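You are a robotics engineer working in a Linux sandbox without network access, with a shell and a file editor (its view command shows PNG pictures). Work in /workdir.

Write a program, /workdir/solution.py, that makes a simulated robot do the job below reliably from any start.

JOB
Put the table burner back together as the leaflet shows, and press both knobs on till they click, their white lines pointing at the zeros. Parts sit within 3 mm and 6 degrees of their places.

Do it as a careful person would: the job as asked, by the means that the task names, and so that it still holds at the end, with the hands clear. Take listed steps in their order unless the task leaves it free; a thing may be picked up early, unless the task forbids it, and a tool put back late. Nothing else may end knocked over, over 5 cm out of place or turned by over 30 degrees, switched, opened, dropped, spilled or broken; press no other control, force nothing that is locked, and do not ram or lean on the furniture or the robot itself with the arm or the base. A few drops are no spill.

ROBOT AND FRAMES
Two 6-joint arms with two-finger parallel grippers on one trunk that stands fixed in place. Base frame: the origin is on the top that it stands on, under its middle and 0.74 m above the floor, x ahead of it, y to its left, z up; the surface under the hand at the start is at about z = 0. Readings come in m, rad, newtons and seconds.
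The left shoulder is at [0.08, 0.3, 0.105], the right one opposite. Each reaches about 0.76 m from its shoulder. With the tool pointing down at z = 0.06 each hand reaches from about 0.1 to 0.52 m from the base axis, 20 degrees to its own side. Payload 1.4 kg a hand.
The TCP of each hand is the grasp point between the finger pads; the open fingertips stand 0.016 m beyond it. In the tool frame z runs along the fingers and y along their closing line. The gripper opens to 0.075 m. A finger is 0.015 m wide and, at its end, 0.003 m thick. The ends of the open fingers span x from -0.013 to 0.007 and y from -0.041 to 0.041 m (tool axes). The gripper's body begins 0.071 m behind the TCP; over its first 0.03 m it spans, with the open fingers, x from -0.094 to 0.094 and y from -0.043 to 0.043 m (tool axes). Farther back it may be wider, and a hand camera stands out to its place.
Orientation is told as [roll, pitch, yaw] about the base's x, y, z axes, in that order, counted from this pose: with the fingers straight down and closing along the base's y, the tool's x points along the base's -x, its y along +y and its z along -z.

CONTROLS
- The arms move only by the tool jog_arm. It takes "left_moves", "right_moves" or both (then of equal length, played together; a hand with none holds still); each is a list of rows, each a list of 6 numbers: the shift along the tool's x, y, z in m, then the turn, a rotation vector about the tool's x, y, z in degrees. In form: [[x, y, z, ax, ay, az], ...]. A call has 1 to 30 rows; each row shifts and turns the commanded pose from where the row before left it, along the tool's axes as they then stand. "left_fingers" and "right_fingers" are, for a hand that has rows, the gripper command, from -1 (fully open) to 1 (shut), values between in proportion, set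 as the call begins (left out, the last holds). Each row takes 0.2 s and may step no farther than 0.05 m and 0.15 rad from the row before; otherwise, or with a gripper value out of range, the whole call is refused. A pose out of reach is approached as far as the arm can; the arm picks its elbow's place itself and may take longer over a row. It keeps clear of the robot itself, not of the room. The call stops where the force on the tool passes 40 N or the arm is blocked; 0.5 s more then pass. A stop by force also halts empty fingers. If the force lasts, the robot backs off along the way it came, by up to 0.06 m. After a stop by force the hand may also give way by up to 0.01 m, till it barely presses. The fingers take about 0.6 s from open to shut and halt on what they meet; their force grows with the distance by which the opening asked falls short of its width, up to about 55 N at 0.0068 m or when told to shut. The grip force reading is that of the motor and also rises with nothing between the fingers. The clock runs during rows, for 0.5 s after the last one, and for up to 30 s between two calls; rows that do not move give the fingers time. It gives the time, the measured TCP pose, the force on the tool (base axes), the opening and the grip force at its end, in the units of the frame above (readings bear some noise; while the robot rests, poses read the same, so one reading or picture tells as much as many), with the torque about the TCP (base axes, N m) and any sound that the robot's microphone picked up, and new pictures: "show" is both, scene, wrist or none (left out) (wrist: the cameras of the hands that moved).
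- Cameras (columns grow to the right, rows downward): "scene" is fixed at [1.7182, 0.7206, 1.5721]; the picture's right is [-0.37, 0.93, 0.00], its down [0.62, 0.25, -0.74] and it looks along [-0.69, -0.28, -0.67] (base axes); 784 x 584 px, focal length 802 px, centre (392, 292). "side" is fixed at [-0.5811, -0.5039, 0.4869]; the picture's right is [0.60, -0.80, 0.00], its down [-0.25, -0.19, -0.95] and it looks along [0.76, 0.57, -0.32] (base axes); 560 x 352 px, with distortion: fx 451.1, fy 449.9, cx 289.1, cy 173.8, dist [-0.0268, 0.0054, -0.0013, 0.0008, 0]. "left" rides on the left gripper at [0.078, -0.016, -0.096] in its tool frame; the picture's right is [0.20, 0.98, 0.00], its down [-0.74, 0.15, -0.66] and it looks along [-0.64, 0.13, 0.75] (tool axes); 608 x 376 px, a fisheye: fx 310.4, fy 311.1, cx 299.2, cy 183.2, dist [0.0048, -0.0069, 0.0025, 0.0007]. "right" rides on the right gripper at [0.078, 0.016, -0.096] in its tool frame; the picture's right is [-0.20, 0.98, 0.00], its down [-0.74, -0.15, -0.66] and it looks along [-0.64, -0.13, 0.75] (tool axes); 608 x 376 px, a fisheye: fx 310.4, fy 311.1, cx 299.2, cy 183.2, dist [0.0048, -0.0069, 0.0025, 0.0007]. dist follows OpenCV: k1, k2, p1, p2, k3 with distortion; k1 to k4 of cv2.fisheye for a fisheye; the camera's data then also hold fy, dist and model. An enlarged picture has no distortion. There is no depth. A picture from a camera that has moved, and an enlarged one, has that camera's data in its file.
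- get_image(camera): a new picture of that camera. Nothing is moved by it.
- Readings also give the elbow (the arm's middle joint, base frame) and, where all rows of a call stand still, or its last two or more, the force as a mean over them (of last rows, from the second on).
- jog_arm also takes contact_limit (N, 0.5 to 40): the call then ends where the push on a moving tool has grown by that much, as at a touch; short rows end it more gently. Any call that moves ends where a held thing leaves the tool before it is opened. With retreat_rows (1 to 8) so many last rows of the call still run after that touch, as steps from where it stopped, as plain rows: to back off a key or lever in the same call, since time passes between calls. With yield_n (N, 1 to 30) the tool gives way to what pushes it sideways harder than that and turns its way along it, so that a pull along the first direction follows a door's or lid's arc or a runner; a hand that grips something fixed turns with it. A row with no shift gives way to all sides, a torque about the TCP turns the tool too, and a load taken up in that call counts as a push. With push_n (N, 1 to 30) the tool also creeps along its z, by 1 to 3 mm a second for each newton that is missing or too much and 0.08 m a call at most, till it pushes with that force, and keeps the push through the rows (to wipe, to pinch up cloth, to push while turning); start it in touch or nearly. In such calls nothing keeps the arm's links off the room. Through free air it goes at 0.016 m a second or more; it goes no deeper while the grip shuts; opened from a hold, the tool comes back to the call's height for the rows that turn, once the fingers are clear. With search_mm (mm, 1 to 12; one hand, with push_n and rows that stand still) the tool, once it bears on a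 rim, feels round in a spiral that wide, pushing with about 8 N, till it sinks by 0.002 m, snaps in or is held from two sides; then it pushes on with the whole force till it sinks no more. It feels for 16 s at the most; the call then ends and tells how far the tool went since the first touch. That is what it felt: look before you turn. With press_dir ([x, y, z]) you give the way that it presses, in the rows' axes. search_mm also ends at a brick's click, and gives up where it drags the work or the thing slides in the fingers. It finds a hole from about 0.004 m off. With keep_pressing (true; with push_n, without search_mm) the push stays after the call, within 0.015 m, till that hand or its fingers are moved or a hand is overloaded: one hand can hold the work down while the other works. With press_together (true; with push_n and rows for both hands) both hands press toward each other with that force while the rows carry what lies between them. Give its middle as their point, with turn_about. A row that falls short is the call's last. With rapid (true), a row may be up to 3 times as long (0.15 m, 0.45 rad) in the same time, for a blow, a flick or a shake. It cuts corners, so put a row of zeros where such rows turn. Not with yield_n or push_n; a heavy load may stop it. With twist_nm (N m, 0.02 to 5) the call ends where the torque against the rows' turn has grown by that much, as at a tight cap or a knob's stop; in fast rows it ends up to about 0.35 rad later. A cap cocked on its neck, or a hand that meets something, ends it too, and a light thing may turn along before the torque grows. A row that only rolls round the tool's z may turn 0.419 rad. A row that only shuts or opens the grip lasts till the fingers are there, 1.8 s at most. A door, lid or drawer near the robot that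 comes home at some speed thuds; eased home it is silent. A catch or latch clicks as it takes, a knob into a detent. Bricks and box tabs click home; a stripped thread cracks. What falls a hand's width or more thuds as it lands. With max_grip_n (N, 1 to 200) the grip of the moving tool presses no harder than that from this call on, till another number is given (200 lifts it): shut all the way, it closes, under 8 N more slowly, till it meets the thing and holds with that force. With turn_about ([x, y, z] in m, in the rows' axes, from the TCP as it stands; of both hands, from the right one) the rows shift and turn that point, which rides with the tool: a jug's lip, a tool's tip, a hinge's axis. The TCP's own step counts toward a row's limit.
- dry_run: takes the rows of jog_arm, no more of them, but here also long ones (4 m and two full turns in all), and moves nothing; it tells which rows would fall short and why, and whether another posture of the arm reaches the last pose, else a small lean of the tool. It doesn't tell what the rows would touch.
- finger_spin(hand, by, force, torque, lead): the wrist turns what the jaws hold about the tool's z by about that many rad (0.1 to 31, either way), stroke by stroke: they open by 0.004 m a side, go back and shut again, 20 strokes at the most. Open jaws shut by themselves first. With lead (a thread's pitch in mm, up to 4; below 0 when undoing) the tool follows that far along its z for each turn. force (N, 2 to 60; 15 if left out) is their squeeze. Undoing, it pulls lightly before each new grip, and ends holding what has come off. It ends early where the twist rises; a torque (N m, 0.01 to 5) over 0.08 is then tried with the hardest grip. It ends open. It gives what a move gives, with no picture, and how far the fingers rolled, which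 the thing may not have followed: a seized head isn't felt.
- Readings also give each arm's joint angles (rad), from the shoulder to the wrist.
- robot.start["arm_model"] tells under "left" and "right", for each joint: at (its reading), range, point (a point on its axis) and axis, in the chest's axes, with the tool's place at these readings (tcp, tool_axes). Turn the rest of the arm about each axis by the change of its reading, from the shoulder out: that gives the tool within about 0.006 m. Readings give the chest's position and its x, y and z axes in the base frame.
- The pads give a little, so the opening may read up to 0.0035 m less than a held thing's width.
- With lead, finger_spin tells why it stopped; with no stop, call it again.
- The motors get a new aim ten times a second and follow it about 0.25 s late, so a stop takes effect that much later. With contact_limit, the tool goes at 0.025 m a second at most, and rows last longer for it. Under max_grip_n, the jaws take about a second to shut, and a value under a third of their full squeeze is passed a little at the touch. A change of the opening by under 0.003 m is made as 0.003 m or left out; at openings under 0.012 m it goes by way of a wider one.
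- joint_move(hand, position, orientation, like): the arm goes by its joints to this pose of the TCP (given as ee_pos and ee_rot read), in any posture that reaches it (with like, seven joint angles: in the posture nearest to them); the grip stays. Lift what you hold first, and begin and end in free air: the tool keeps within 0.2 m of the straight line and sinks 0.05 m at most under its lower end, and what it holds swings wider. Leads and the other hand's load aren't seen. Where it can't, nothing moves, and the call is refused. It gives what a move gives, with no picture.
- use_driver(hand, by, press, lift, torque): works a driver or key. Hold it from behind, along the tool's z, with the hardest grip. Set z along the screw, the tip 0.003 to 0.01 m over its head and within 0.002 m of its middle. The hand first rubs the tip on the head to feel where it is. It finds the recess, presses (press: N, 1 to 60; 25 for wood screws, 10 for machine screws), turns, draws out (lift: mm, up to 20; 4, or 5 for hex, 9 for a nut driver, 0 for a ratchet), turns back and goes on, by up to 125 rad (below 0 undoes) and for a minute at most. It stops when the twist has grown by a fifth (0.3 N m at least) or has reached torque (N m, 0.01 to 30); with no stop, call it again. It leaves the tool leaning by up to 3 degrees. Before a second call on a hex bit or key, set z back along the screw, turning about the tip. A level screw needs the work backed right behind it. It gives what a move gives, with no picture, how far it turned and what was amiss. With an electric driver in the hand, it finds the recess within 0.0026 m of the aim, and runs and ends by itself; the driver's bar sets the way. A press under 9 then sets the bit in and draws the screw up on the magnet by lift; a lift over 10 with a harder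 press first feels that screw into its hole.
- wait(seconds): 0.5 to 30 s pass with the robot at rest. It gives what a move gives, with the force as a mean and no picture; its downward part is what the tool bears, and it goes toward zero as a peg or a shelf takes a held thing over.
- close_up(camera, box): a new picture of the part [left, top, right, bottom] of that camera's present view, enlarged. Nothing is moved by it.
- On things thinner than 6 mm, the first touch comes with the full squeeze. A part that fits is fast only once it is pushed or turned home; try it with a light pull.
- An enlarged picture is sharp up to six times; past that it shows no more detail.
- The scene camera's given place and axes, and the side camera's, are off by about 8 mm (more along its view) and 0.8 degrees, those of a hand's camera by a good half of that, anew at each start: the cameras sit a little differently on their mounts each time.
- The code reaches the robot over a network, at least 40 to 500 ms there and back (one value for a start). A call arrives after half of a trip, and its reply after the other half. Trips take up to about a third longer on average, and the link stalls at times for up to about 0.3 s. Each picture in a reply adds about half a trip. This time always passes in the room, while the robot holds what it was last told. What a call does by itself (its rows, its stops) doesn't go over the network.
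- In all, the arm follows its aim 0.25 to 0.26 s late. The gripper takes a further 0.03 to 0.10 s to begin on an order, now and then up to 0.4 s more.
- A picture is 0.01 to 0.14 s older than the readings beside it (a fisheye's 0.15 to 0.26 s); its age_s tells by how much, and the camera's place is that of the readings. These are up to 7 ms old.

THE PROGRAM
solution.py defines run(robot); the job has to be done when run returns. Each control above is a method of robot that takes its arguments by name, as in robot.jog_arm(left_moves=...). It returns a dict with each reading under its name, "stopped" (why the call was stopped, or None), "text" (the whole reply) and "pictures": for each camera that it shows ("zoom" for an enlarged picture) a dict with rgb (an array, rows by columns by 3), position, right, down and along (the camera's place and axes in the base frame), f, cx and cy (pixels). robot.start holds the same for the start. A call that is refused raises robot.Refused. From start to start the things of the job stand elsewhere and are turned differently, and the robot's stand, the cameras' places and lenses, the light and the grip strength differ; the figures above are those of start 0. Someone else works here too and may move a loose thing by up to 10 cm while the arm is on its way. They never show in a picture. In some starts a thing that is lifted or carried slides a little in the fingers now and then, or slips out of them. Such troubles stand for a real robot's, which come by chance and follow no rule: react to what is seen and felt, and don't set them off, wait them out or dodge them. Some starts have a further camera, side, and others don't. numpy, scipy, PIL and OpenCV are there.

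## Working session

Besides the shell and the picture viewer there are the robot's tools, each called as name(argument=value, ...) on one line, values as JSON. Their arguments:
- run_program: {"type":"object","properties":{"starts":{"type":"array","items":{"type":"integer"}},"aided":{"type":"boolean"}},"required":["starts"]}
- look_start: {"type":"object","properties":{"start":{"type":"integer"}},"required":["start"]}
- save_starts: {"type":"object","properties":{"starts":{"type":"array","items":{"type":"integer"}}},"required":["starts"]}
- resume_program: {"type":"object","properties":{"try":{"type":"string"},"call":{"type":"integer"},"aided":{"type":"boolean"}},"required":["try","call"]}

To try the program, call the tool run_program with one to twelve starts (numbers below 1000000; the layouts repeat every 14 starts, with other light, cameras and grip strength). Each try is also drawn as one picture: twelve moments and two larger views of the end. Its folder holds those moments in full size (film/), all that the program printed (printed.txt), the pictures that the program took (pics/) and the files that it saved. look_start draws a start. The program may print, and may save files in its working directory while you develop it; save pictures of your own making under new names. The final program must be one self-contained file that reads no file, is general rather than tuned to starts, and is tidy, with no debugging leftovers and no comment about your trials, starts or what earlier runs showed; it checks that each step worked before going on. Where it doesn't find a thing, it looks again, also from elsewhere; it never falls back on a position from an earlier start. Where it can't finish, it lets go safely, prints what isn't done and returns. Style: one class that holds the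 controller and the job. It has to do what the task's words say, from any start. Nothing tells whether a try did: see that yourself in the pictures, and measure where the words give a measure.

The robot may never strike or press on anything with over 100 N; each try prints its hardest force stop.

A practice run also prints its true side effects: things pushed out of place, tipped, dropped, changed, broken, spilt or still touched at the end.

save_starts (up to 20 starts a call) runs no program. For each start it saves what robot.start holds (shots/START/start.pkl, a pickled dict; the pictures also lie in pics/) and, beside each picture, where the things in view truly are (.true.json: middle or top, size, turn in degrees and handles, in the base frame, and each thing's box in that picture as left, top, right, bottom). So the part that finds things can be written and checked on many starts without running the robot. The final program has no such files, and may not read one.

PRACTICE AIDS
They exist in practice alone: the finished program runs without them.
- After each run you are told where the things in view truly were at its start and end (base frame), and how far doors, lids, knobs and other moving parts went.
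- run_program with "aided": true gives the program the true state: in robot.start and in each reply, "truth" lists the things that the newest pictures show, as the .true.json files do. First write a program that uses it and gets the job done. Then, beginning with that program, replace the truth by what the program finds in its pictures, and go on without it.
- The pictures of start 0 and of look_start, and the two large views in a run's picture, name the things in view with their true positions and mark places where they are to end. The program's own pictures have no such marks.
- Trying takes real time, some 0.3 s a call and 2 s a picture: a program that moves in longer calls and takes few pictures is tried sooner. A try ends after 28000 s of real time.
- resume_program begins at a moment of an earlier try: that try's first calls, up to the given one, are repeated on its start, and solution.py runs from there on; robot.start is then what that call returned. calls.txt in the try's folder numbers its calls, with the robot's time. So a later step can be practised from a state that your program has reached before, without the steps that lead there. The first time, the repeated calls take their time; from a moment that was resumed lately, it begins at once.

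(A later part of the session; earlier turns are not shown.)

```bash
cd /workdir; cat src/f_arm.py src/g_move.py
```

```text
# ---------------------------------------------------------------- arm kinematics

JOINTS = [0, 1, 3, 4, 5, 6]
# Standard errors of what an arm's readings don't tell: each joint's offset and give, the twist of
# the arm's foot, the lasting twist of its tool and the play that changes with posture and load.
PLAY = spread_of(0.8, 0.2)
ARM_DOUBT = np.r_[np.array([1, 1, 1, 2.5, 2.5, 1.5]) * DEG, [0.005] * 6,
                  spread_of(6, 0.6), spread_of(1.2, 0.5), PLAY]


def make_arm(start, hand):
    model, chest = start["arm_model"][hand], pose(start["chest position"], np.transpose(start["chest axes"]))
    points = carry(chest, np.array(model["point"])[JOINTS])
    axes = np.array(model["axis"])[JOINTS] @ chest[:3, :3].T
    axes /= np.linalg.norm(axes, axis=1, keepdims=True)
    home = chest @ pose(model["tcp"], Rotation.from_matrix(np.transpose(model["tool_axes"])).as_matrix())
    wrist = points[5] + axes[5] * ((points[4] - points[5]) @ axes[5])
    arm = Record(hand=hand, side=np.sign(points[0, 1]), points=points, axes=axes, home=home,
                 at=np.array(model["at"])[JOINTS], limits=np.array(model["range"])[JOINTS],
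                 foot=points[0] * [1, 1, 0], wrist=carry(inverse(home), wrist),
                 shoulder=np.linalg.norm((points[1] - points[0])[:2]),
                 links=np.linalg.norm(np.diff([*points[1:4], wrist], axis=0), axis=1))
    arm.home_angles, ways = link_angles(arm, home)
    arm.signs = np.sign((ways * axes).sum(1))
    return arm


def link_angles(arm, tool):
    """The angles between the links that put the tool at a pose, and the axes they are counted about."""
    wrist, pointing = carry(tool, arm.wrist) - arm.foot, tool[:3, 2]
    azimuth = np.arctan2(wrist[1], wrist[0])
    out, side = heading(azimuth), heading(azimuth + np.pi / 2)
    lean = np.arctan2(pointing @ out, -pointing[2])
    fifth = out * np.cos(lean) + UP * np.sin(lean)
    upper, fore, last = arm.links
    ahead = wrist @ out - last * np.sin(lean) - arm.shoulder
    above = wrist[2] + last * np.cos(lean) - arm.points[1, 2]
    span, slope = np.hypot(ahead, above), np.arctan2(ahead, above)
    first = slope - np.arccos(np.clip((upper ** 2 + span ** 2 - fore ** 2) / (2 * upper * span), -1, 1))
    second = slope + np.arccos(np.clip((fore ** 2 + span ** 2 - upper ** 2) / (2 * fore * span), -1, 1))
    roll = np.arctan2(fifth @ tool[:3, 1], -fifth @ tool[:3, 0])
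    angles = [azimuth, first, second - first, -lean - second, np.arcsin(pointing @ side), roll]
    return np.array(angles), np.array([UP, side, side, side, fifth, pointing])


def joints_of(arm, tool):
    return arm.at + arm.signs * (link_angles(arm, tool)[0] - arm.home_angles)


def tool_of(arm, joints):
    result = arm.home
    for point, axis, angle in zip(arm.points[::-1], arm.axes[::-1], (joints - arm.at)[::-1]):
        axes = turn(axis * angle)
        result = pose(point - axes @ point, axes) @ result
    return result


def true_tool(arm, errors, joints):
    """Where the tool truly is at these joint readings."""
    bent = joints + errors[:6] + errors[6:12] * (joints - arm.at)
    return twist_pose(errors[12:18]) @ tool_of(arm, bent) @ twist_pose(errors[18:24] + errors[24:])


def joint_readings(arm, errors, tool):
    """The joint readings at which the tool truly has this pose."""
    foot, tip = twist_pose(errors[12:18]), twist_pose(errors[18:24] + errors[24:])
    bent = joints_of(arm, inverse(foot) @ tool @ inverse(tip))
    return arm.at + (bent - errors[:6] - arm.at) / (1 + errors[6:12])


def stance_pose(arm, azimuth, radius, height, lean=0.0, aside=0.0, roll=0.0):
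    """A tool pose given about the arm's foot; lean tips the fingers outward."""
    axes = turn(UP * azimuth) @ turn([0, -lean, 0]) @ turn([aside, 0, 0]) @ turn(UP * roll) @ TOOL_DOWN
    return pose(arm.foot + heading(azimuth) * radius + UP * height, axes)


def stance_of(arm, tool):
    x, y, z = tool[:3, 3] - arm.foot
    azimuth = np.arctan2(y, x)
    pitch, aside, roll = Rotation.from_matrix(turn(-UP * azimuth) @ tool[:3, :3] @ TOOL_DOWN).as_euler("YXZ")
    return np.array([azimuth, np.hypot(x, y), z, -pitch, aside, roll])


def ease(arm, joints):
    """Roughly how many radians a posture has to spare; below zero the arm can't take it.

    The hand counts as balls (camera, palm, fingertips and the ends of the fingers' rail) that have to
    clear the arm's own upper arm and flared foot, and the other arm.
    """
    azimuth, pitch, bend = (arm.home_angles + arm.signs * (joints - arm.at))[:3]
    room = min(np.minimum(joints - arm.limits[:, 0], arm.limits[:, 1] - joints).min() - 0.02,
               0.5 * (bend - 0.3), 85 * DEG + azimuth * arm.side)
    if room <= 0:
        return room
    balls = MM * np.array([(77, -18 * arm.side, -131, 70), (-21, 0, -64, 99), (0, 30, -5, 53), (0, -30, -5, 53),
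                           (-90, 40, -80, 70), (-90, -40, -80, 70)])
    middles = carry(tool_of(arm, joints), balls[:, :3]) - arm.foot
    x, y, z = middles.T
    upper = heading(azimuth) * np.sin(pitch) + UP * np.cos(pitch)
    offsets = middles - heading(azimuth) * arm.shoulder - UP * arm.points[1, 2]
    gaps = [np.linalg.norm(offsets - np.outer(np.maximum(offsets @ upper, 0), upper), axis=1),
            np.linalg.norm(np.maximum([np.abs(x), np.abs(y) - 0.086 + 0.6 * z, z - 0.1], 0), axis=0),
            np.hypot(x, y + 2 * arm.foot[1]) - 45 * MM]
    return min(room, 8 * (gaps - balls[:, 3]).min())


def hand_points(arm, opening):
    """Points on the hand's surface and on the circle that the wrist sweeps, in the tool frame."""
    fingers = zoom(finger_corners(opening)[:, :, [0, 1, 2, 3, 4, 0]], (1, 19 / 7, 16 / 6, 1), order=1)
    palm = [(x, y, -56) for x in range(-90, 11, 10) for y in range(-50, 51, 10)]
    motors = [(-80, y, z) for y in (-25, 25) for z in (-100, -140)]
    wrist = [(-40, 0, -170) + 78 * heading(angle * DEG) for angle in range(0, 360, 30)]
    housing = (95, -20 * arm.side, -115) + 28 * np.vstack([np.eye(3), -np.eye(3), [[0.6, 0, 0.8]]])
    return np.vstack([fingers.reshape(-1, 3), np.vstack([palm, motors, wrist, housing]) * MM])


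def drawn_back(tool, length):
    """A tool pose moved as nearly upward as the fingers can slide past what lies between them."""
    way = UP - tool[2, 1] * tool[:3, 1]
    return shifted(tool, way / np.linalg.norm(way) * length)


def backed(tool, length):
    """A tool pose moved back along its fingers."""
    return tool @ pose((0, 0, -length))


# ---------------------------------------------------------------- the job

FULL_OPENING = 75 * MM
SLIT = 14 * MM
SAG = 5 * MM
# Least scores for a thing that is found anywhere in a picture, and for one that is fitted near a guess.
GOOD_FIND = 0.5
GOOD_FIT = 0.47
POLE = shape(cylinder(55, 0, 150), cylinder(35, 150, 600))
PATIENCE = 16
# Stances that show the trays and the table between them: azimuth toward the arm's own side, radius,
# lean and roll. A part that they don't show is looked for over a grid of all places within reach.
SURVEYS = [(-70, 0.21, 0, 0), (-5, 0.28, 4, 40), (25, 0.26, 0, 0), (15, 0.28, 4, -40), (15, 0.24, 0, -75)]
SEARCH_GRID = [pose((x, y, 0)) for x in (0.16, 0.33, 0.5) for y in np.linspace(-0.54, 0.54, 7)]


class BurnerJob:
    """Puts the table burner together with both arms, guided by the cameras on the hands.

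    A Kalman filter holds the burner's place and the errors of both arms, and every picture of the
    burner refines it. Tool poses are meant as true poses unless they are called read.
    """

    def __init__(self, robot):
        self.robot, self.reading = robot, robot.start
        self.arms = [make_arm(robot.start, hand) for hand in ("left", "right")]
        self.doubt = np.diag(np.r_[1, 1, 3, ARM_DOUBT, ARM_DOUBT] ** 2)
        self.state = np.zeros(len(self.doubt))
        for arm, errors in zip(self.arms, np.arange(3, len(self.state)).reshape(2, -1)):
            arm.errors, arm.play = errors, errors[-6:]
            arm.lens = make_view(robot.start["pictures"][arm.hand])
            arm.mount, arm.mount_error = inverse(self.read_tool(arm)) @ arm.lens.read, np.eye(4)
            arm.load, arm.grip, arm.hold = None, None, None
            arm.calibrated, arm.parked = False, False
        self.loose, self.fitted, self.unchecked, self.missing = [], [], [], []
        self.surveys, self.trays, self.mishaps = [], [], []
        self.patience = PATIENCE
        self.back = max(self.read_tool(arm)[0, 3] for arm in self.arms) + 0.06

    # ------------------------------------------------------------ moving

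    def read_tool(self, arm):
        axes = Rotation.from_euler("xyz", self.reading[f"{arm.hand}_ee_rot"]).as_matrix()
        return pose(self.reading[f"{arm.hand}_ee_pos"], axes @ TOOL_DOWN)

    def tool(self, arm):
        return true_tool(arm, self.state[arm.errors], joints_of(arm, self.read_tool(arm)))

    def opening(self, arm):
        return self.reading[f"{arm.hand}_opening"]

    def spare(self, arm, tool):
        return ease(arm, joint_readings(arm, self.state[arm.errors], tool))

    def jog(self, arm, rows, opening=None, **options):
        """Runs rows, and tells whether they ran to their end."""
        if opening is not None:
            options[f"{arm.hand}_fingers"] = float(np.clip(1 - 2 * opening / FULL_OPENING, -1, 1))
        self.reading = self.robot.jog_arm(**{f"{arm.hand}_moves": np.array(rows).tolist()}, **options)
        if arm.load and "left the tool" in self.reading["text"]:
            self.lose(arm)
        return not self.reading["stopped"] and "out of reach" not in self.reading["text"]

    def lose(self, arm):
        """Notes where a part fell, and that it may have knocked what is fitted."""
        part, arm.load = arm.load, None
        part.pose = self.tool(arm) @ arm.hold
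        self.unchecked = [other for other in self.uppermost() if distance(other.pose, part.pose) < 0.2]
        self.miss(part, f"slipped out of the {arm.hand} hand")

    def set_fingers(self, arm, opening):
        self.jog(arm, np.zeros((2, 6)), opening)

    def follow(self, arm, path, stride=30 * MM, **options):
        """Takes the tool through a list of poses, and tells whether it got to the end."""
        stations = [self.read_tool(arm)]
        for tool in path:
            here = stations[-1]
            twist = pose_twist(inverse(here) @ tool_of(arm, joint_readings(arm, self.state[arm.errors], tool)))
            count = 1 + int(max(np.linalg.norm(twist[:3]) / stride, np.linalg.norm(twist[3:]) / 0.14))
            stations += [here @ twist_pose(twist * (k + 1) / count) for k in range(count)]
        rows = [pose_twist(inverse(a) @ b) / [1, 1, 1, DEG, DEG, DEG] for a, b in zip(stations, stations[1:])]
        return all(self.jog(arm, rows[k:k + 30], **options) for k in range(0, len(rows), 30))

    def settle(self, arm, tool, within=0.7 * MM):
        """Brings the tool to rest at a pose in free air nearby."""
        for _ in range(3):
            if not self.follow(arm, [tool, tool], 15 * MM) or distance(self.tool(arm), tool) < within:
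                break

    def lower(self, arm, tool):
        """Sinks gently to a pose, and gives the height that is left where something bears the tool."""
        for _ in range(4):
            before = self.tool(arm)[2, 3]
            if self.follow(arm, [tool], 5 * MM, contact_limit=9) or before - self.tool(arm)[2, 3] < 1 * MM:
                break
        return self.tool(arm)[2, 3] - tool[2, 3]

    def outline(self, arm, opening):
        """Points on the hand and on what it holds, in the tool frame."""
        held = carry(arm.hold, arm.load.kind.hull) if arm.load else np.zeros((0, 3))
        return np.vstack([hand_points(arm, opening), held])

    def gap(self, points, ignored=None):
        """How far each point is from the things about, and from the leaflet that leans back behind them."""
        leaflet = self.back + 15 * MM + 0.4 * points[:, 2] - points[:, 0]
        return np.min([leaflet] + [clearance(solid, frame, points) for solid, frame in self.things(ignored)], axis=0)

    def raised(self, arm, stance, outline, level):
        """The pose nearest a stance that the arm can take with the whole outline above a level, or None.

        Close to the arm's foot the hand gives way outward, elsewhere it leans.
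        """
        give = np.array((0, 2 * MM, 0, 0, 0, 0) if stance[1] < 0.13 else (0, 0, 0, DEG, 0, 0))
        for amount in sorted(range(-15, 40, 3), key=abs):
            tool = stance_pose(arm, *(stance + amount * give))
            tool = shifted(tool, UP * max(0, level - carry(tool, outline)[:, 2].min()))
            if self.spare(arm, tool) > 0:
                return tool
        return None

    def crossings(self, arm, goal, outline):
        """Ways over the work to a pose, ever higher ones; each dips where the arm can't keep its level."""
        def highest(stance, level):
            tool = self.raised(arm, stance, outline, level)
            return highest(stance, level - 15 * MM) if tool is None and level > 0.09 else tool

        first, last = stance_of(arm, self.tool(arm)), stance_of(arm, goal)
        shares = np.linspace(0, 1, 3 + int(max(np.abs(last - first) / [0.07, 0.025, 0.025, 0.1, 0.1, 0.12])))
        detours = ((0, 0), (0, 0.8), (0.25, 0.8))
        for level, early, detour in product(np.arange(0.08, 0.15, 0.015), (0, 0.3, -0.3), detours):
            stances = first + shares[:, None] * (last - first)
            stances[:, :2] += np.outer(np.sin(np.pi * shares), detour) * ((0, 0.27) - stances[:, :2])
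            stances[:, 5] += early * np.sin(np.pi * shares) * (last[5] - first[5])
            tools = [highest(stance, level) for stance in stances]
            if all(tool is not None for tool in tools):
                yield tools

    def route(self, arm, goal, outline):
        """The lowest clear way to a pose, or else the least tight one: the poses up, across and down."""
        def climb(low, high):
            top, bottom = (carry(tool, outline)[:, 2].min() for tool in (high, low))
            tools = [self.raised(arm, stance_of(arm, low), outline, z) for z in np.arange(top, bottom + MM, -12 * MM)]
            return [tool for tool in tools[::-1] if tool is not None]

        best, least = None, np.inf
        for tools in self.crossings(arm, goal, outline):
            swept = zoom([carry(tool, outline) - UP * SAG for tool in tools], (3, 1, 1), order=1, mode="nearest")
            gaps = self.gap(swept.reshape(-1, 3)).reshape(len(swept), -1).min(1)
            risk = (np.maximum(15 * MM - gaps, 0) ** 2).sum()
            if risk < least and gaps.min() > 0:
                best, least = tools, risk
            if least == 0:
                break
        if best is None:
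            raise RuntimeError(f"the {arm.hand} hand has no clear way")
        return Record(up=climb(self.tool(arm), best[0]), across=best[1:], down=climb(goal, best[-1])[::-1] + [goal])

    def travel(self, arm, goal, opening=None):
        """Takes the tool over the work to a pose, after the other hand has made way."""
        if goal is None:
            raise RuntimeError(f"the {arm.hand} hand doesn't reach")
        for other in without(self.arms, arm):
            self.park(other)
        self.go(arm, goal, opening)

    def go(self, arm, goal, opening=None):
        arm.parked = False
        self.loosen(arm)
        for _ in range(3):
            way = self.route(arm, goal, self.outline(arm, max(self.opening(arm), opening or 0)))
            if (self.follow(arm, way.up) and self.follow(arm, way.across, opening=opening)
                    and self.follow(arm, way.down + [goal])) or distance(self.tool(arm), goal) < 5 * MM:
                return
            self.unbend(arm)
        raise RuntimeError(f"the {arm.hand} hand was held up on its way")

    def unbend(self, arm):
        """Turns the tool a little where it is, if that takes a joint off the end of its range."""
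        if self.spare(arm, self.tool(arm)) <= 0:
            stances = stance_of(arm, self.tool(arm)) + 7 * DEG * np.vstack([np.eye(6)[3:], -np.eye(6)[3:]])
            tools = [stance_pose(arm, *stance) for stance in stances]
            self.follow(arm, [max(tools, key=lambda tool: self.spare(arm, tool))])

    def park(self, arm):
        if not arm.parked:
            self.go(arm, stance_pose(arm, 40 * DEG * arm.side, 0.23, 0.155))
            arm.parked = True
```

```bash
cd /workdir; cat src/i_plan.py src/j_work.py
```

```text
    # ------------------------------------------------------------ planning

    @staticmethod
    def hover(kind, grip):
        """How far over its grip a hand is clear of the part."""
        return kind.height - grip.tip + 12 * MM

    def strain(self, arm, tool, hover):
        """The cost of reaching a pose from above; it is higher near poses at which something went wrong."""
        spare = self.spare(arm, drawn_back(tool, hover))
        if spare > 0:
            spare = min(spare, self.spare(arm, tool))
        if spare <= 0:
            return np.inf
        likeness = sum(np.exp(-(((tool - other) / [0.7, 0.7, 0.7, 25 * MM]) ** 2).sum()) for other in self.mishaps)
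        return 0.1 / spare + 2 * likeness * (1 + likeness)

    def squeeze(self, arm, tool, grip, part, in_seat=False):
        """The cost of having the open hand close to other things; seats leave room for the fingertips."""
        points = hand_points(arm, grip.opening)
        ends, points = points[:, 2], carry(tool, points)
        grazing = np.outer((ends > 11 * MM) & (not grip.firm), 4 * MM * UP)
        gap = min((self.gap(points + grazing, part) + 10 * MM * in_seat * (ends > 5 * MM)).min(),
                  (points[:, 2] - TRAY_FLOOR + 12 * MM * (ends > -10 * MM)).min())
        if gap < 2 * MM:
            return np.inf
        rims = [max(2 * MM, clearance(TRAY, tray, points).min()) for tray in self.trays]
        return sum((5 * MM / each) ** 2 for each in [gap] + rims)

    def either_hand(self, grips):
        return [Record(arm=arm, grip=grip) for arm in self.arms for grip in grips]

    def holds(self, part, frame, in_seat=False, among=None):
        """For each hand and grip, or those of the given holds, the best tool pose for a part at this pose."""
        result = []
        for hold in self.either_hand(part.kind.grips) if among is None else among:
            arm, grip = hold.arm, hold.grip
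            tools = [frame @ spin @ grip.pose for spin in part.kind.turns if grip.firm or not in_seat]
            strains = [self.strain(arm, tool, self.hover(part.kind, grip)) + grip.cost / 2 for tool in tools]
            best = Record(arm=arm, grip=grip, tool=None, cost=np.inf)
            for index in np.argsort(strains):
                if strains[index] < best.cost:
                    cost = strains[index] + self.squeeze(arm, tools[index], grip, part, in_seat)
                    if cost < best.cost:
                        best.tool, best.cost = tools[index], cost
            if best.cost < np.inf:
                result.append(best)
        return sorted(result, key=lambda hold: hold.cost)

    @staticmethod
    def cheapest(part, picks, places, seat=None):
        """The move by the hand and grip that do best at both ends; its cost is infinite if there is none."""
        moves = [Record(part=part, seat=seat, arm=pick.arm, grip=pick.grip, pick=pick.tool, place=place.tool,
                        cost=pick.cost + place.cost)
                 for pick, place in product(picks, places) if pick.arm is place.arm and pick.grip is place.grip]
        return min(moves, key=lambda move: move.cost, default=Record(cost=np.inf))

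    def free_spots(self, part, near, suits=lambda spot: True):
        """Some poses, as near a point as may be, at which a part stands on bare ground and clear of all else."""
        feet = [arm.foot for arm in self.arms] + [np.zeros(3)]
        heights = find_bare_ground(self.surveys, self.trays, feet)
        kind, places = part.kind, GROUND[::3, ::3].reshape(-1, 3)
        yaws = [0] if kind.round else yaw_of(part.pose) + np.arange(0, kind.period - DEG, 30 * DEG)
        taken, spots = [], []
        for place in places[np.argsort(np.linalg.norm(places - near, axis=1))[:3000]]:
            if len(taken) == 7 or any(np.linalg.norm(place - other) < 40 * MM for other in taken):
                continue
            found = []
            for yaw in yaws:
                hull = carry(level_pose(place, yaw), kind.hull)
                height = sample(heights, ground_cells(hull[hull[:, 2] < 15 * MM])).max()
                if (np.isfinite(height) and self.gap(hull + UP * height, part).min() > 12 * MM
                        and np.linalg.norm(hull[:, None] - feet, axis=-1).min() > 0.095 + kind.radius / 3
                        and suits(level_pose(place, yaw))):
                    found.append(level_pose(place + UP * height, yaw))
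            taken, spots = taken + [place] * bool(found), spots + found
        return spots

    @staticmethod
    def crowding(part, kind, frame):
        """How near a part, once it is lifted a little, comes to one of a kind at a pose."""
        top = part.kind.hull * [1, 1, 0] + UP * (part.kind.height + 3 * MM)
        return clearance(kind.shape, frame, carry(part.pose, top)).min()

    def free_seats(self, kind):
        return without(kind.seats, *(part.seat for part in self.fitted))

    def plan(self, kind):
        """The next move for a kind of part: to a free seat, part of the way there, or of what stands in the way."""
        seats = self.free_seats(kind)
        parts = self.stock(kind, len(seats))
        picks = [self.holds(part, part.pose) for part in parts]
        places = [self.holds(parts[0], self.burner() @ seat, in_seat=True) for seat in seats]
        costs = np.array([[min(self.cheapest(None, pick, place).cost, 6) for place in places] for pick in picks])
        order = min(permutations(range(len(seats))), key=lambda order: costs[range(len(seats)), order].sum())
        index = np.argmin(costs[range(len(seats)), order] - [200 * part.pose[2, 3].round(2) for part in parts])
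        part, pick, place = parts[index], picks[index], places[order[index]]
        moves = [self.cheapest(part, pick, place, seats[order[index]])]
        if moves[0].cost > 6:
            moves += self.relays(part, pick, place) + self.turnings(part)
        for other in without(self.loose, part):
            room = self.crowding(part, other.kind, other.pose)
            if room < 1 * MM:
                moves = self.clearings(other, part) or moves
                break
            if room < 40 * MM and min(move.cost for move in moves) > 12:
                moves += self.clearings(other, part)
        if part.kind.rim and min(move.cost for move in moves) > 30:
            moves += self.fetchings(part)
        move = min(moves, key=lambda move: move.cost)
        if move.cost == np.inf:
            self.miss(part, "can't be taken to its place")
        return move

    def relays(self, part, picks, places):
        """Moves that put a part down again, to be taken on by the other hand or in another grip."""
        between = (self.arms[0].foot + self.arms[1].foot) / 2 + (0.08, 0, 0)
        moves = []
        for spot in self.free_spots(part, between) + self.free_spots(part, part.pose[:3, 3])[:12]:
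            moves.append(self.cheapest(part, picks, self.holds(part, spot, among=picks[:8])))
            if moves[-1].cost < np.inf:
                moves[-1].cost += self.cheapest(part, self.holds(part, spot, among=places[:8]), places).cost + 1
        return moves

    def clearings(self, part, wanted):
        """Moves that take a part out of the way of the wanted one."""
        picks, room = self.holds(part, part.pose), self.crowding(wanted, part.kind, part.pose) + 25 * MM
        spots = self.free_spots(part, part.pose[:3, 3], lambda spot: self.crowding(wanted, part.kind, spot) > room)
        moves = [self.cheapest(part, picks, self.holds(part, spot, among=picks[:8])) for spot in spots]
        moves = [move for move in moves if move.cost < np.inf]
        for move in moves:
            spot = move.place @ move.grip.hold
            move.cost += 10 + 5 * distance(spot, part.pose) + sum(
                self.crowding(other, part.kind, spot) < 15 * MM for other in without(self.loose, part))
        return moves

    def turnings(self, part):
        """Moves that pick up an overturned part, for the other hand to take it the right way round."""
        return [Record(part=part, arm=hold.arm, grip=hold.grip, pick=hold.tool, place=None,
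                       cost=8 + hold.cost + 20 * (1 + hold.tool[2, 2]))
                for hold in self.holds(part, part.pose, among=self.either_hand(part.kind.low_grips))]

    def fetchings(self, part):
        """Moves that take a part, tilted as it lies, to where it can be gripped better."""
        kind, hull, moves = part.kind, carry(part.pose, part.kind.hull), []
        lie = shifted(part.pose, -np.r_[hull[:, :2].mean(0), hull[:, 2].min()])
        picks = self.holds(part, part.pose, among=self.either_hand(kind.low_grips + kind.high_grips))[:4]
        spots = self.free_spots(part, picks[0].arm.foot + (0.28, 0, 0)) if picks else []
        for place, yaw in product(dict.fromkeys(tuple(spot[:3, 3]) for spot in spots), range(0, 360, 45)):
            spot = level_pose(place, yaw * DEG) @ lie
            moves.append(self.cheapest(part, picks, self.holds(part, spot, among=picks)))
            if moves[-1].cost < np.inf:
                onward = self.holds(part, spot, among=self.either_hand(kind.grips + kind.low_grips))
                moves[-1].cost += 20 + min((hold.cost + 20 * (1 + hold.tool[2, 2]) for hold in onward), default=np.inf)
        return moves

    def meeting(self, giver, taker):
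        """The poses of both hands, tip to tip between the arms, at which one best takes the other's part."""
        def swept(arm, grip):
            return np.vstack([hand_points(arm, grip.width), hand_points(arm, grip.opening)])

        kind, hand, takes = giver.load.kind, KDTree(swept(giver, giver.grip)), []
        for grip, spin in product([grip for grip in kind.grips if grip.firm], kind.turns):
            offset = giver.hold @ spin @ grip.pose
            room = hand.query(carry(offset, swept(taker, grip)))[0].min()
            if tilt_of(offset) > 88 * DEG and room > 3 * MM:
                cost = grip.cost / 4 + offset[2, 2] + (12 * MM / room) ** 2
                takes.append(Record(grip=grip, offset=offset, cost=cost))
        middle, best = (giver.foot + taker.foot) / 2, Record(cost=np.inf)
        for take in sorted(takes, key=lambda take: take.cost)[:12]:
            axes = Rotation.align_vectors([(0, giver.side, 0)], [take.offset[:3, 2] - UP])[0].as_matrix()
            for ahead, angle in product((0.12, 0.2, 0.28), range(0, 360, 15)):
                give = pose(middle + (ahead, 0, 0.23), turn([0, angle * DEG, 0]) @ axes)
                cost = take.cost + sum(self.strain(arm, backed(tool, length), 0) for length in (0, 70 * MM)
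                                       for arm, tool in ((giver, give), (taker, give @ take.offset)))
                if cost < best.cost:
                    best = Record(give=give, take=give @ take.offset, grip=take.grip, cost=cost)
        if best.cost == np.inf:
            raise RuntimeError("the hands can't meet")
        return best

    # ------------------------------------------------------------ working

    def approach(self, arm, tool, opening=None):
        """Travels to a pose, or as far over it as is clear of all that stands on the table."""
        outline = self.outline(arm, opening or self.opening(arm))
        self.travel(arm, self.raised(arm, stance_of(arm, tool), outline, 0.07), opening)

    def aim(self, move, view, spread):
        """Measures the part that is to be picked up, and corrects the move's grip by it."""
        part, kind, planned = move.part, move.part.kind, move.pick @ move.grip.hold
        seen = sight(view, kind, part.pose, spread, self.screens(view, part), any_way=True)
        if seen.score < GOOD_FIT:
            self.miss(part, "isn't where it was seen before")
        part.pose = levelled(seen.pose, 3.5 * DEG)
        tool = turned_like(kind, part.pose, planned) @ move.grip.pose
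        cost = self.strain(move.arm, tool, self.hover(kind, move.grip)) + self.squeeze(move.arm, tool, move.grip, part)
        if cost == np.inf or np.linalg.norm(turn_vector(inverse(move.pick) @ tool)) > 15 * DEG:
            raise RuntimeError(f"the {kind.name} needs another grip")
        move.pick = tool

    def shut(self, arm, grip):
        """Shuts the fingers, and tells whether they stop at the grip's width."""
        self.set_fingers(arm, 0)
        return abs(self.opening(arm) + 0.8 * MM - grip.width) < 3.5 * MM

    def pick_up(self, move):
        arm, grip, kind = move.arm, move.grip, move.part.kind
        hover = self.hover(kind, grip)
        self.approach(arm, drawn_back(move.pick, hover + 15 * MM), grip.opening)
        view = self.survey(arm)
        move.part = next((part for part in self.rivals(move.part) if part.kind is kind), None)
        if move.part is None:
            raise RuntimeError(f"another part was taken for the {kind.name}")
        self.aim(move, view, spread_of((6, 6, 3), (2, 2, 4)))
        self.settle(arm, drawn_back(move.pick, hover), 2 * MM)
        self.aim(move, self.look(arm, carry(move.part.pose, kind.hull)), spread_of(2.5, (2, 2, 3)))
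        self.follow(arm, [drawn_back(move.pick, hover - 7 * MM)])
        if self.lower(arm, move.pick) > 3.5 * MM:
            self.follow(arm, [drawn_back(move.pick, hover)], 10 * MM)
            raise RuntimeError(f"the fingers didn't get down to the {kind.name}")
        if not self.shut(arm, grip):
            self.set_fingers(arm, grip.opening)
            self.follow(arm, [drawn_back(move.pick, hover)], 10 * MM)
            raise RuntimeError(f"the fingers missed the {kind.name}")
        arm.load, arm.grip, arm.hold = move.part, grip, grip.hold
        self.loose = without(self.loose, move.part)

    def let_go(self, arm):
        """Opens the fingers a little and lifts them off the part, which then counts as loose."""
        part, tool = arm.load, self.tool(arm)
        part.pose, arm.load = levelled(tool @ arm.hold, 45 * DEG), None
        self.loose.append(part)
        self.set_fingers(arm, self.opening(arm) + 10 * MM)
        self.follow(arm, [drawn_back(tool, self.hover(part.kind, arm.grip))] * 2, 10 * MM)
        self.loosen(arm)
        return part

    def put_down(self, arm, tool):
        """Sets the held part on the ground where the planned grip would have it at this tool pose."""
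        spot = tool @ arm.grip.hold
        self.approach(arm, shifted(tool, UP * 25 * MM))
        self.sight_load(self.look(arm, carry(self.tool(arm) @ arm.hold, arm.load.kind.hull)))
        tool = spot @ inverse(arm.hold)
        self.settle(arm, shifted(tool, UP * 18 * MM), 2 * MM)
        self.lower(arm, shifted(tool, -UP * 5 * MM))
        self.let_go(arm)

    def put_aside(self, arm):
        """Sets the held part down near where it came from: upright, or else back as it lay."""
        part, among = arm.load, [Record(arm=arm, grip=arm.grip)]
        holds = [hold for spot in self.free_spots(part, part.pose[:3, 3])
                 for hold in self.holds(part, spot, among=among)] or self.holds(part, part.pose, among=among)
        if not holds:
            raise RuntimeError(f"there is no room to put the {part.kind.name} down")
        self.put_down(arm, min(holds, key=lambda hold: hold.cost + 10 * distance(hold.tool, part.pose)).tool)

    def hand_over(self, giver):
        """Passes an overturned part to the other hand, which takes it from its upper side."""
        taker, part = without(self.arms, giver)[0], giver.load
        meeting = self.meeting(giver, taker)
        self.travel(giver, meeting.give)
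        self.go(taker, backed(meeting.take, 70 * MM), meeting.grip.opening)
        taken = self.take_over(taker, meeting.grip, part.kind, self.tool(giver) @ giver.hold)
        if taken:
            giver.load, taker.load, taker.grip, taker.hold = None, part, meeting.grip, meeting.grip.hold
            part.pose = level_pose(taker.foot + (0.2, -0.1 * taker.side, 0))
        empty, grip, tool = (giver, giver.grip, meeting.give) if taken else (taker, meeting.grip, meeting.take)
        self.set_fingers(empty, grip.opening)
        self.follow(empty, [backed(self.tool(empty), 15 * MM), backed(tool, 70 * MM)], 10 * MM)
        self.park(empty)
        if not taken:
            self.mishaps.append(meeting.take)
            raise RuntimeError(f"the {taker.hand} hand didn't get the {part.kind.name} from the other")

    def take_over(self, arm, grip, kind, frame):
        """Closes in by sight on a part that is held out at about this pose, and tells whether it was gripped."""
        for length, spread in ((40 * MM, spread_of(7, 3)), (18 * MM, spread_of(3, 2)), (0, spread_of(2, 2))):
            view = self.look(arm, carry(frame, kind.hull))
            fit = fit_shape(view, kind.shape, inverse(view.camera) @ frame, spread)
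            if fit.score < GOOD_FIT:
                return False
            frame = turned_like(kind, view.camera @ fit.pose, self.tool(arm) @ grip.hold)
            self.settle(arm, backed(frame @ grip.pose, length), 1 * MM)
        return self.shut(arm, grip)

    def seating_tool(self, arm, seat, height):
        """The tool pose that has the held part this high over its seat."""
        seated = turned_like(arm.load.kind, self.burner() @ seat, self.tool(arm) @ arm.hold)
        return shifted(seated, UP * height) @ inverse(arm.hold)

    def misfit(self, kind, seat, frame):
        """The twist from a seat to a part at this pose."""
        return pose_twist(inverse(turned_like(kind, self.burner() @ seat, frame)) @ frame)

    def measure(self, arm, seat):
        """Looks at the held part and the burner, and gives the twist from the seat to the part."""
        kind = arm.load.kind
        view = self.look_at_seat(arm, kind, seat)
        if not self.sight_load(view):
            raise RuntimeError(f"the {kind.name} can't be made out in the hand")
        if not (self.sight_burner(view) or self.sight_burner(self.look(arm))):
            raise RuntimeError("the burner can't be made out")
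        return self.misfit(kind, seat, self.tool(arm) @ arm.hold)

    def press(self, arm, force, **options):
        """Presses straight down and eases off again, and tells whether something clicked."""
        down = (-self.tool(arm)[2, :3]).tolist()
        self.jog(arm, np.zeros((10, 6)), push_n=force, press_dir=down, **options)
        heard = str(self.reading.get("heard"))
        self.jog(arm, np.zeros((8, 6)), push_n=2, press_dir=down)
        self.loosen(arm)
        return "snap" in heard or "click" in heard

    def insert(self, arm, seat):
        """Lines the held part up and sinks it into its seat, and tells whether it went in."""
        kind = arm.load.kind
        for _ in range(3):
            self.settle(arm, self.seating_tool(arm, seat, kind.depth + 5 * MM))
            if np.all(np.abs(self.measure(arm, seat)) < spread_of((1.2, 1.2, 99), 2)):
                break
        self.follow(arm, [self.seating_tool(arm, seat, kind.depth + 1.5 * MM)])
        self.lower(arm, self.seating_tool(arm, seat, kind.depth - 2.5 * MM))
        if kind is KNOB:
            clicked = self.press(arm, 20) or self.press(arm, 30) or self.press(arm, 30, search_mm=5)
            return clicked or self.measure(arm, seat)[2] < 1.5 * MM
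        self.lower(arm, self.seating_tool(arm, seat, -2 * MM))
        entered = min(kind.depth - 2 * MM, 5 * MM)
        if self.measure(arm, seat)[2] < entered:
            return True
        self.press(arm, 8, search_mm=4)
        return self.measure(arm, seat)[2] < entered

    def put_in(self, move):
        arm, seat, kind = move.arm, move.seat, move.part.kind
        self.approach(arm, shifted(move.place, UP * (kind.depth + 20 * MM)))
        self.measure(arm, seat)
        if not any(self.insert(arm, seat) for _ in range(2)):
            raise RuntimeError(f"the {kind.name} didn't go home")
        part = self.let_go(arm)
        part.seat, self.loose = seat, without(self.loose, part)
        self.fitted.append(part)
        if not self.sits_right(arm, part):
            self.unchecked.append(part)
        if not self.due():
            self.unchecked += self.uppermost()

    def sits_right(self, arm, part):
        """Whether a hand's camera shows a fitted part in its seat."""
        view = self.look_at_seat(arm, part.kind, part.seat)
        if not (self.sight_burner(view) or self.sight_burner(self.look(arm))):
            return False
        seated = turned_like(part.kind, self.burner() @ part.seat, part.pose)
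        seen = sight(self.locate(view), part.kind, seated, spread_of(2, 3), self.screens(view, part), any_way=True)
        misfit = self.misfit(part.kind, part.seat, seen.pose)
        return seen.score > GOOD_FIT and np.all(np.abs(misfit) < spread_of(2.8, (2.5, 2.5, 5)))

    def review(self, part):
        """Looks at a fitted part from several sides; if it isn't in its seat, it has to be fitted again."""
        right = any(self.sits_right(arm, part) for arm in self.overlooks(part.pose))
        self.unchecked = without(self.unchecked, part)
        if not right:
            self.miss(part, "doesn't sit right")

    def carry_out(self, move):
        """Makes a move, and remembers the pose at which it goes wrong, if it does."""
        attempted = move.pick
        try:
            self.pick_up(move)
            if move.place is None:
                return self.hand_over(move.arm)
            attempted = move.place
            return self.put_down(move.arm, move.place) if move.seat is None else self.put_in(move)
        except RuntimeError:
            self.mishaps.append(attempted)
            raise

    def due(self):
        """The kinds of the parts still to be fitted, in their order."""
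        return [kind for kind in KINDS for _ in self.free_seats(kind)]

    def step(self):
        """Does the one thing that is needed next."""
        for arm in self.arms:
            if not arm.calibrated:
                return self.calibrate(arm)
            if arm.load:
                return self.put_aside(arm)
        if self.unchecked:
            return self.review(self.unchecked[0])
        return self.carry_out(self.plan(self.due()[0]))

    def attempt(self, action, *arguments):
        try:
            action(*arguments)
        except (RuntimeError, ValueError, self.robot.Refused) as setback:
            print(f"Setback: {setback}.")

    def withdraw(self, arm):
        """Lets a part that is still held down onto what is under it, and takes the hand clear of the work."""
        if arm.load:
            self.lower(arm, shifted(self.tool(arm), -UP * (self.tool(arm) @ arm.hold)[2, 3]))
            self.let_go(arm)
        self.park(arm)

    def work(self):
        most = 0
        try:
            while (self.due() or self.unchecked) and self.patience > 0:
                self.attempt(self.step)
                self.patience = PATIENCE if len(self.fitted) > most else self.patience - 1
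                most = max(most, len(self.fitted))
        finally:
            for arm in self.arms:
                if arm.load:
                    self.attempt(self.put_aside, arm)
                self.attempt(self.withdraw, arm)
            undone = [f"{kind.name} not fitted" for kind in self.due()]
            undone += [f"{part.kind.name} not checked" for part in self.unchecked]
            print("Not done: " + ", ".join(undone) + "." if undone else "The burner is put together.")


def run(robot):
    BurnerJob(robot).work()
```

```bash
cd /workdir; cat src/h_sense.py
```

```text
    # ------------------------------------------------------------ seeing

    def burner(self, state=None):
        x, y, yaw = (self.state if state is None else state)[:3]
        return level_pose((x, y, 0), yaw)

    def assembly(self, ignored=None):
        """The burner's shape, with the solids of the parts fitted so far."""
        pieces = [(BURNER, np.zeros(3))] + [(part.kind.shape, part.seat[:3, 3])
                                            for part in self.fitted if part is not ignored]
        return Record(**{
            **vars(BURNER), "extent": BURNER.extent + UP * 35 * MM,
            "tubes": np.vstack([solid.tubes + [x, y, 0, 0, z, z] for solid, (x, y, z) in pieces]),
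            "boxes": np.vstack([solid.boxes + np.r_[place, place] for solid, place in pieces])})

    def things(self, ignored=None):
        """Shapes and poses of everything known to stand on the table."""
        burner = [(self.assembly(ignored), self.burner())] if self.state[:2].any() else []
        return [(POLE, np.eye(4)), *burner,
                *[(part.kind.shape, part.pose) for part in self.loose if part is not ignored]]

    def screens(self, view, ignored=None):
        return [(solid, inverse(view.camera) @ frame) for solid, frame in self.things(ignored)]

    def uppermost(self):
        """The part fitted last on each socket."""
        return list({tuple(part.seat[:2, 3]): part for part in self.fitted if part.kind is not KNOB}.values())

    def loosen(self, arm):
        """Forgets the play of an arm whose posture or load changes."""
        self.state[arm.play] = self.doubt[arm.play] = self.doubt[:, arm.play] = 0
        self.doubt[arm.play, arm.play] = PLAY ** 2

    def look(self, arm, points=None):
        """A picture from a hand's camera, enlarged around the points if they leave room for that."""
        half = np.inf
        if points is not None:
            pixels = project(arm.lens, carry(inverse(self.tool(arm) @ arm.mount_error @ arm.mount), points))
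            middle, half = (pixels.min(0) + pixels.max(0)) / 2, max(120, np.ptp(pixels, axis=0).max() / 2 + 25)
        if half < 200 and inside(arm.lens, middle, 20):
            box = np.r_[np.maximum(middle - half, 0), np.minimum(middle + half, arm.lens.rgb.shape[1::-1])]
            picture = self.robot.close_up(camera=arm.hand, box=box.astype(int).tolist())["pictures"]["zoom"]
        else:
            picture = self.robot.get_image(camera=arm.hand)["pictures"][arm.hand]
        view = make_view(picture)
        view.arm, view.opening, view.joints = arm, self.opening(arm), joints_of(arm, self.read_tool(arm))
        view.mount = pose(arm.mount[:3, 3], (inverse(self.read_tool(arm)) @ view.read)[:3, :3])
        return self.locate(view)

    def locate(self, view):
        """Gives a view its camera's pose and the mask of the hand, by what is known now."""
        view.tool = inverse(view.arm.mount_error @ view.mount)
        view.camera = true_tool(view.arm, self.state[view.arm.errors], view.joints) @ inverse(view.tool)
        view.mask = hand_mask(view, view.tool, view.opening)
        return view

    def sight_burner(self, view):
        """Refines the filter by a picture, and tells whether the burner was seen in it."""
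        def predicted(state):
            return inverse(true_tool(arm, state[arm.errors], view.joints)) @ self.burner(state)

        def slopes_at(state):
            back = inverse(predicted(state))
            return np.transpose([pose_twist(predicted(state + 1e-6 * unit) @ back) / 1e-6
                                 for unit in np.eye(len(state))])

        arm, model = view.arm, self.assembly()
        screens = [(arm.load.kind.shape, view.tool @ arm.hold)] if arm.load else []
        self.doubt[arm.play, arm.play] += (PLAY / 2) ** 2
        self.doubt[:3, :3] += np.diag([0.2 * MM, 0.2 * MM, 0.05 * DEG]) ** 2
        slopes = slopes_at(self.state)
        spread = np.minimum(1.5 * np.sqrt(np.diag(slopes @ self.doubt @ slopes.T)), spread_of(10, 3))
        fit = fit_shape(view, model, view.tool @ predicted(self.state), spread, view.tool, screens)
        if fit.score < GOOD_FIT or fit.count < 40:
            found = find_burner(view, model, screens)
            if found.score < GOOD_FIND:
                return False
            fit = fit_shape(view, model, found.pose, spread_of(2, 1), view.tool, screens)
            seen = view.camera @ fit.pose
            if np.any(np.abs(pose_twist(inverse(self.burner()) @ seen)) > 3 * spread):
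                self.state[:3] = *seen[:2, 3], yaw_of(seen)
                self.doubt[:3, :3] += np.eye(3)
        state, info = self.state, fit.info / 4
        for _ in range(3):
            slopes = slopes_at(state)
            miss = pose_twist(inverse(view.tool) @ fit.pose @ inverse(predicted(state)))
            gain = self.doubt @ slopes.T @ np.linalg.solve(info @ slopes @ self.doubt @ slopes.T + np.eye(6), info)
            state = self.state + gain @ (miss + slopes @ (state - self.state))
        doubt = self.doubt - gain @ slopes @ self.doubt
        self.state, self.doubt = state, (doubt + doubt.T) / 2
        self.locate(view)
        return True

    def seek_burner(self, arm):
        """The first view that shows the burner, and its rough pose."""
        for (radius, lean), azimuth in product(((0.2, 0), (0.32, 12)), (-45, -20, -70)):
            self.travel(arm, stance_pose(arm, azimuth * DEG * arm.side, radius, 0.155, lean * DEG), SLIT)
            view = self.look(arm)
            found = find_burner(view, BURNER)
            if found.score > GOOD_FIND:
                return view, view.camera @ found.pose
        raise RuntimeError("the burner wasn't found")

    def calibrate(self, arm):
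        """Learns from views of the burner and of the fingers where an arm truly is."""
        view, seen = self.seek_burner(arm)
        if not self.state[:2].any():
            self.state[:3] = *seen[:2, 3], yaw_of(seen)
        middle = np.clip(seen[:3, 3], arm.foot + (0.24, -0.34, 0.125), arm.foot + (0.32, 0.34, 0.125))
        azimuth = stance_of(arm, pose(middle))[0]
        views, twists = [view], []
        for lean, roll in ((0, 0), (8, 75), (24, 0), (8, -75)):
            place = pose(middle - heading(azimuth + roll * DEG) * (0.07 + lean / 600))
            stance = np.r_[stance_of(arm, place)[:3], lean * DEG, 0, roll * DEG]
            self.travel(arm, self.raised(arm, stance, self.outline(arm, 0.06), 0.105), 0.06)
            views.append(self.look(arm))
            zoom = self.look(arm, carry(self.tool(arm), finger_corners(0.06)[:, :5].reshape(-1, 3)))
            fit = fit_fingers(zoom, zoom.tool, zoom.opening)
            if fit.score > 0.55:
                twists.append(pose_twist(inverse(zoom.mount @ fit.pose)))
        if not twists:
            raise RuntimeError(f"the {arm.hand} camera doesn't make out its fingers")
        arm.mount_error = twist_pose(np.median(twists, axis=0))
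        count = 0
        for view in views:
            self.loosen(arm)
            count += self.sight_burner(self.locate(view))
        if count < 3:
            raise RuntimeError(f"the {arm.hand} camera doesn't make out the burner")
        for view in views:
            self.keep(view)
        for azimuth, radius, lean, roll in SURVEYS:
            self.travel(arm, stance_pose(arm, azimuth * DEG * arm.side, radius, 0.16 + lean * MM, lean * DEG,
                                         roll=roll * DEG * arm.side), SLIT)
            self.survey(arm)
        self.trays, arm.calibrated = find_trays(self.surveys), True

    def keep(self, view):
        """Keeps a view for mapping the ground, with the cells of the ground that it shows."""
        points = carry(inverse(view.camera), GROUND)
        view.ground = np.linalg.norm(points, axis=-1) < 0.5
        view.ground[view.ground] = in_sight(view, points[view.ground], self.screens(view)[:2])
        self.surveys.append(view)

    def survey(self, arm):
        """Updates the loose parts by a picture; a part counts as sure once it has been seen from two places."""
        view = self.look(arm)
        self.keep(view)
        standing = [part for part in self.loose if tilt_of(part.pose) < 1 * DEG]
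        for found in sorted(find_parts(view, self.screens(view)[:2], standing), key=lambda part: part.merit):
            found.pose, found.eye = levelled(found.pose, 45 * DEG), view.camera
            rivals = self.rivals(found)
            twins = [part for part in rivals if part.kind is found.kind]
            found.sure = any(part.sure or (distance(part.eye, found.eye) > 50 * MM
                                           and distance(part.pose, found.pose) < 15 * MM) for part in twins)
            if not without(rivals, *standing) and all(part.merit < found.merit for part in without(rivals, *twins)):
                self.note(found)
        return view

    def rivals(self, part):
        """The loose parts that can't be there if this one is; there is room under a pan support."""
        return [other for other in self.loose if distance(other.pose, part.pose) < 35 * MM
                and (other.kind is SUPPORT) == (part.kind is SUPPORT)]

    def nearer_arm(self, frame):
        return min(self.arms, key=lambda arm: distance(frame, pose(arm.foot)))

    def note(self, part):
        """Enters a part within reach as loose; the leaflet has to stand behind the burner and every sure part."""
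        if distance(part.pose, pose(self.nearer_arm(part.pose).foot)) > 0.62:
            return
        self.loose = without(self.loose, *self.rivals(part)) + [part]
        if part.sure:
            points = np.vstack([carry(part.pose, part.kind.hull), carry(self.burner(), BURNER.points)])
            self.back = max(self.back, points[:, 0].max())

    def miss(self, part, reason):
        """Gives up what is known of a part, so that it will be looked for."""
        self.loose, self.fitted = without(self.loose, part), without(self.fitted, part)
        self.missing.append(part)
        raise RuntimeError(f"the {part.kind.name} {reason}")

    def overlooks(self, frame):
        """Takes the nearer hand to one view of a place after the other."""
        arm = self.nearer_arm(frame)
        azimuth, radius = stance_of(arm, pose(frame[:3, 3], TOOL_DOWN))[:2]
        for roll in (0, 70, -70):
            stance = (azimuth, np.interp(radius, (0.23, 0.36, 0.6), (0.21, 0.34, 0.45)), 0.15, 0, 0, roll * DEG)
            self.travel(arm, self.raised(arm, stance, self.outline(arm, FULL_OPENING), 0.135), FULL_OPENING)
            yield arm

    def outlooks(self, kind, places):
        """Takes a hand over one place after the other, and in between to where a part of this kind was glimpsed."""
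        for place in places:
            for target in [part for part in self.loose if part.kind is kind and not part.sure] + [Record(pose=place)]:
                with suppress(RuntimeError):
                    yield from ((arm, target.pose) for arm in self.overlooks(target.pose))
                self.loose = without(self.loose, target)

    def stock(self, kind, count):
        """That many loose parts of a kind, searched for if they aren't known."""
        def known():
            return sorted((part for part in self.loose if part.kind is kind and part.sure),
                          key=lambda part: -part.merit)

        lost = [part.pose for part in self.missing if part.kind is kind]
        likely = lost or self.trays + [self.burner()]
        places = lost[-1:] + sorted(SEARCH_GRID, key=lambda place: min(distance(place, other) for other in likely))
        outlooks, views = self.outlooks(kind, places), []
        while len(known()) < count:
            arm, place = next(outlooks, (None, None))
            if arm is None:
                self.missing = [part for part in self.missing if part.kind is not kind]
                self.patience -= PATIENCE // 3
                self.miss(Record(kind=kind, pose=likely[0]), "wasn't found")
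            views.append(self.survey(arm))
            if lost and len(known()) < count:
                self.seek_strayed(kind, place, views[-3:], lost)
        return known()[:count]

    def seek_strayed(self, kind, place, views, lost):
        """Notes a part that lies askew or among other things near a place, if two of the views agree on it.

        It has to rest on the ground or on a thing, well before the leaflet, apart from its known twin
        and not where it has been missed twice; nor may it merely cover a like part in the picture.
        """
        def pixel(kind, frame):
            return project(view, carry(inverse(view.camera) @ frame, UP * kind.rim))

        def possible(frame):
            hull = carry(frame, kind.hull)
            low = hull[:, 2].min()
            return (-15 * MM < low < 0.11 and hull[:, 0].max() < self.back + 55 * MM
                    and (low < 18 * MM or any(clearance(*thing, hull).min() < 10 * MM for thing in things))
                    and all(distance(frame, part.pose) > 20 * MM for part in twins)
                    and sum(distance(frame, other) < 15 * MM for other in lost) < 2
                    and all(np.linalg.norm(pixel(kind, frame) - other) > 14 for other in alike))

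        view, things = views[-1], self.things()
        twins = [part for part in self.loose + self.fitted if part.kind is kind]
        alike = [pixel(part.kind, part.pose) for part in self.loose + self.uppermost()
                 if kind.rim and part.kind.rim and part.sure and part.kind.tint == kind.tint]
        view.strayed = find_strayed(view, kind, place, self.screens(view), possible)
        agreed = []
        for view, other in permutations(views, 2):
            for part in view.strayed:
                again = sight(other, kind, part.pose, spread_of(3, 3), self.screens(other))
                if min(part.score, again.score) > GOOD_FIT and distance(part.pose, again.pose) < 10 * MM:
                    agreed.append(Record(kind=kind, pose=part.pose, merit=part.merit + again.merit, sure=True))
        if agreed:
            self.note(max(agreed, key=lambda part: part.merit))

    def look_at_seat(self, arm, kind, seat):
        """A picture of a seat, of the burner around it and of what the hand holds."""
        around = carry(self.burner() @ seat, [(50 * MM * a, 50 * MM * b, 0) for a in SIGNS for b in SIGNS])
        around[:, 2] = BURNER_TOP
        part = self.tool(arm) @ arm.hold if arm.load else self.burner() @ seat
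        return self.look(arm, np.vstack([around, carry(part, kind.hull)]))

    def sight_load(self, view):
        """Measures how a hand holds its part, and tells whether the part was seen."""
        arm, kind = view.arm, view.arm.load.kind
        fits = [fit_shape(view, kind.shape, view.tool @ arm.hold, spread, view.tool, draws=draws)
                for spread, draws in ((spread_of(2, 2.5), 600), (spread_of(5, 9), 3000))]
        fit = fits[int(fits[1].score > fits[0].score + 0.05)]
        if fit.score > GOOD_FIT and right_way_round(view, kind, fit.pose):
            arm.hold = inverse(view.tool) @ fit.pose
            return True
        if self.opening(arm) < 0.2 * MM:
            self.lose(arm)
        return False
```

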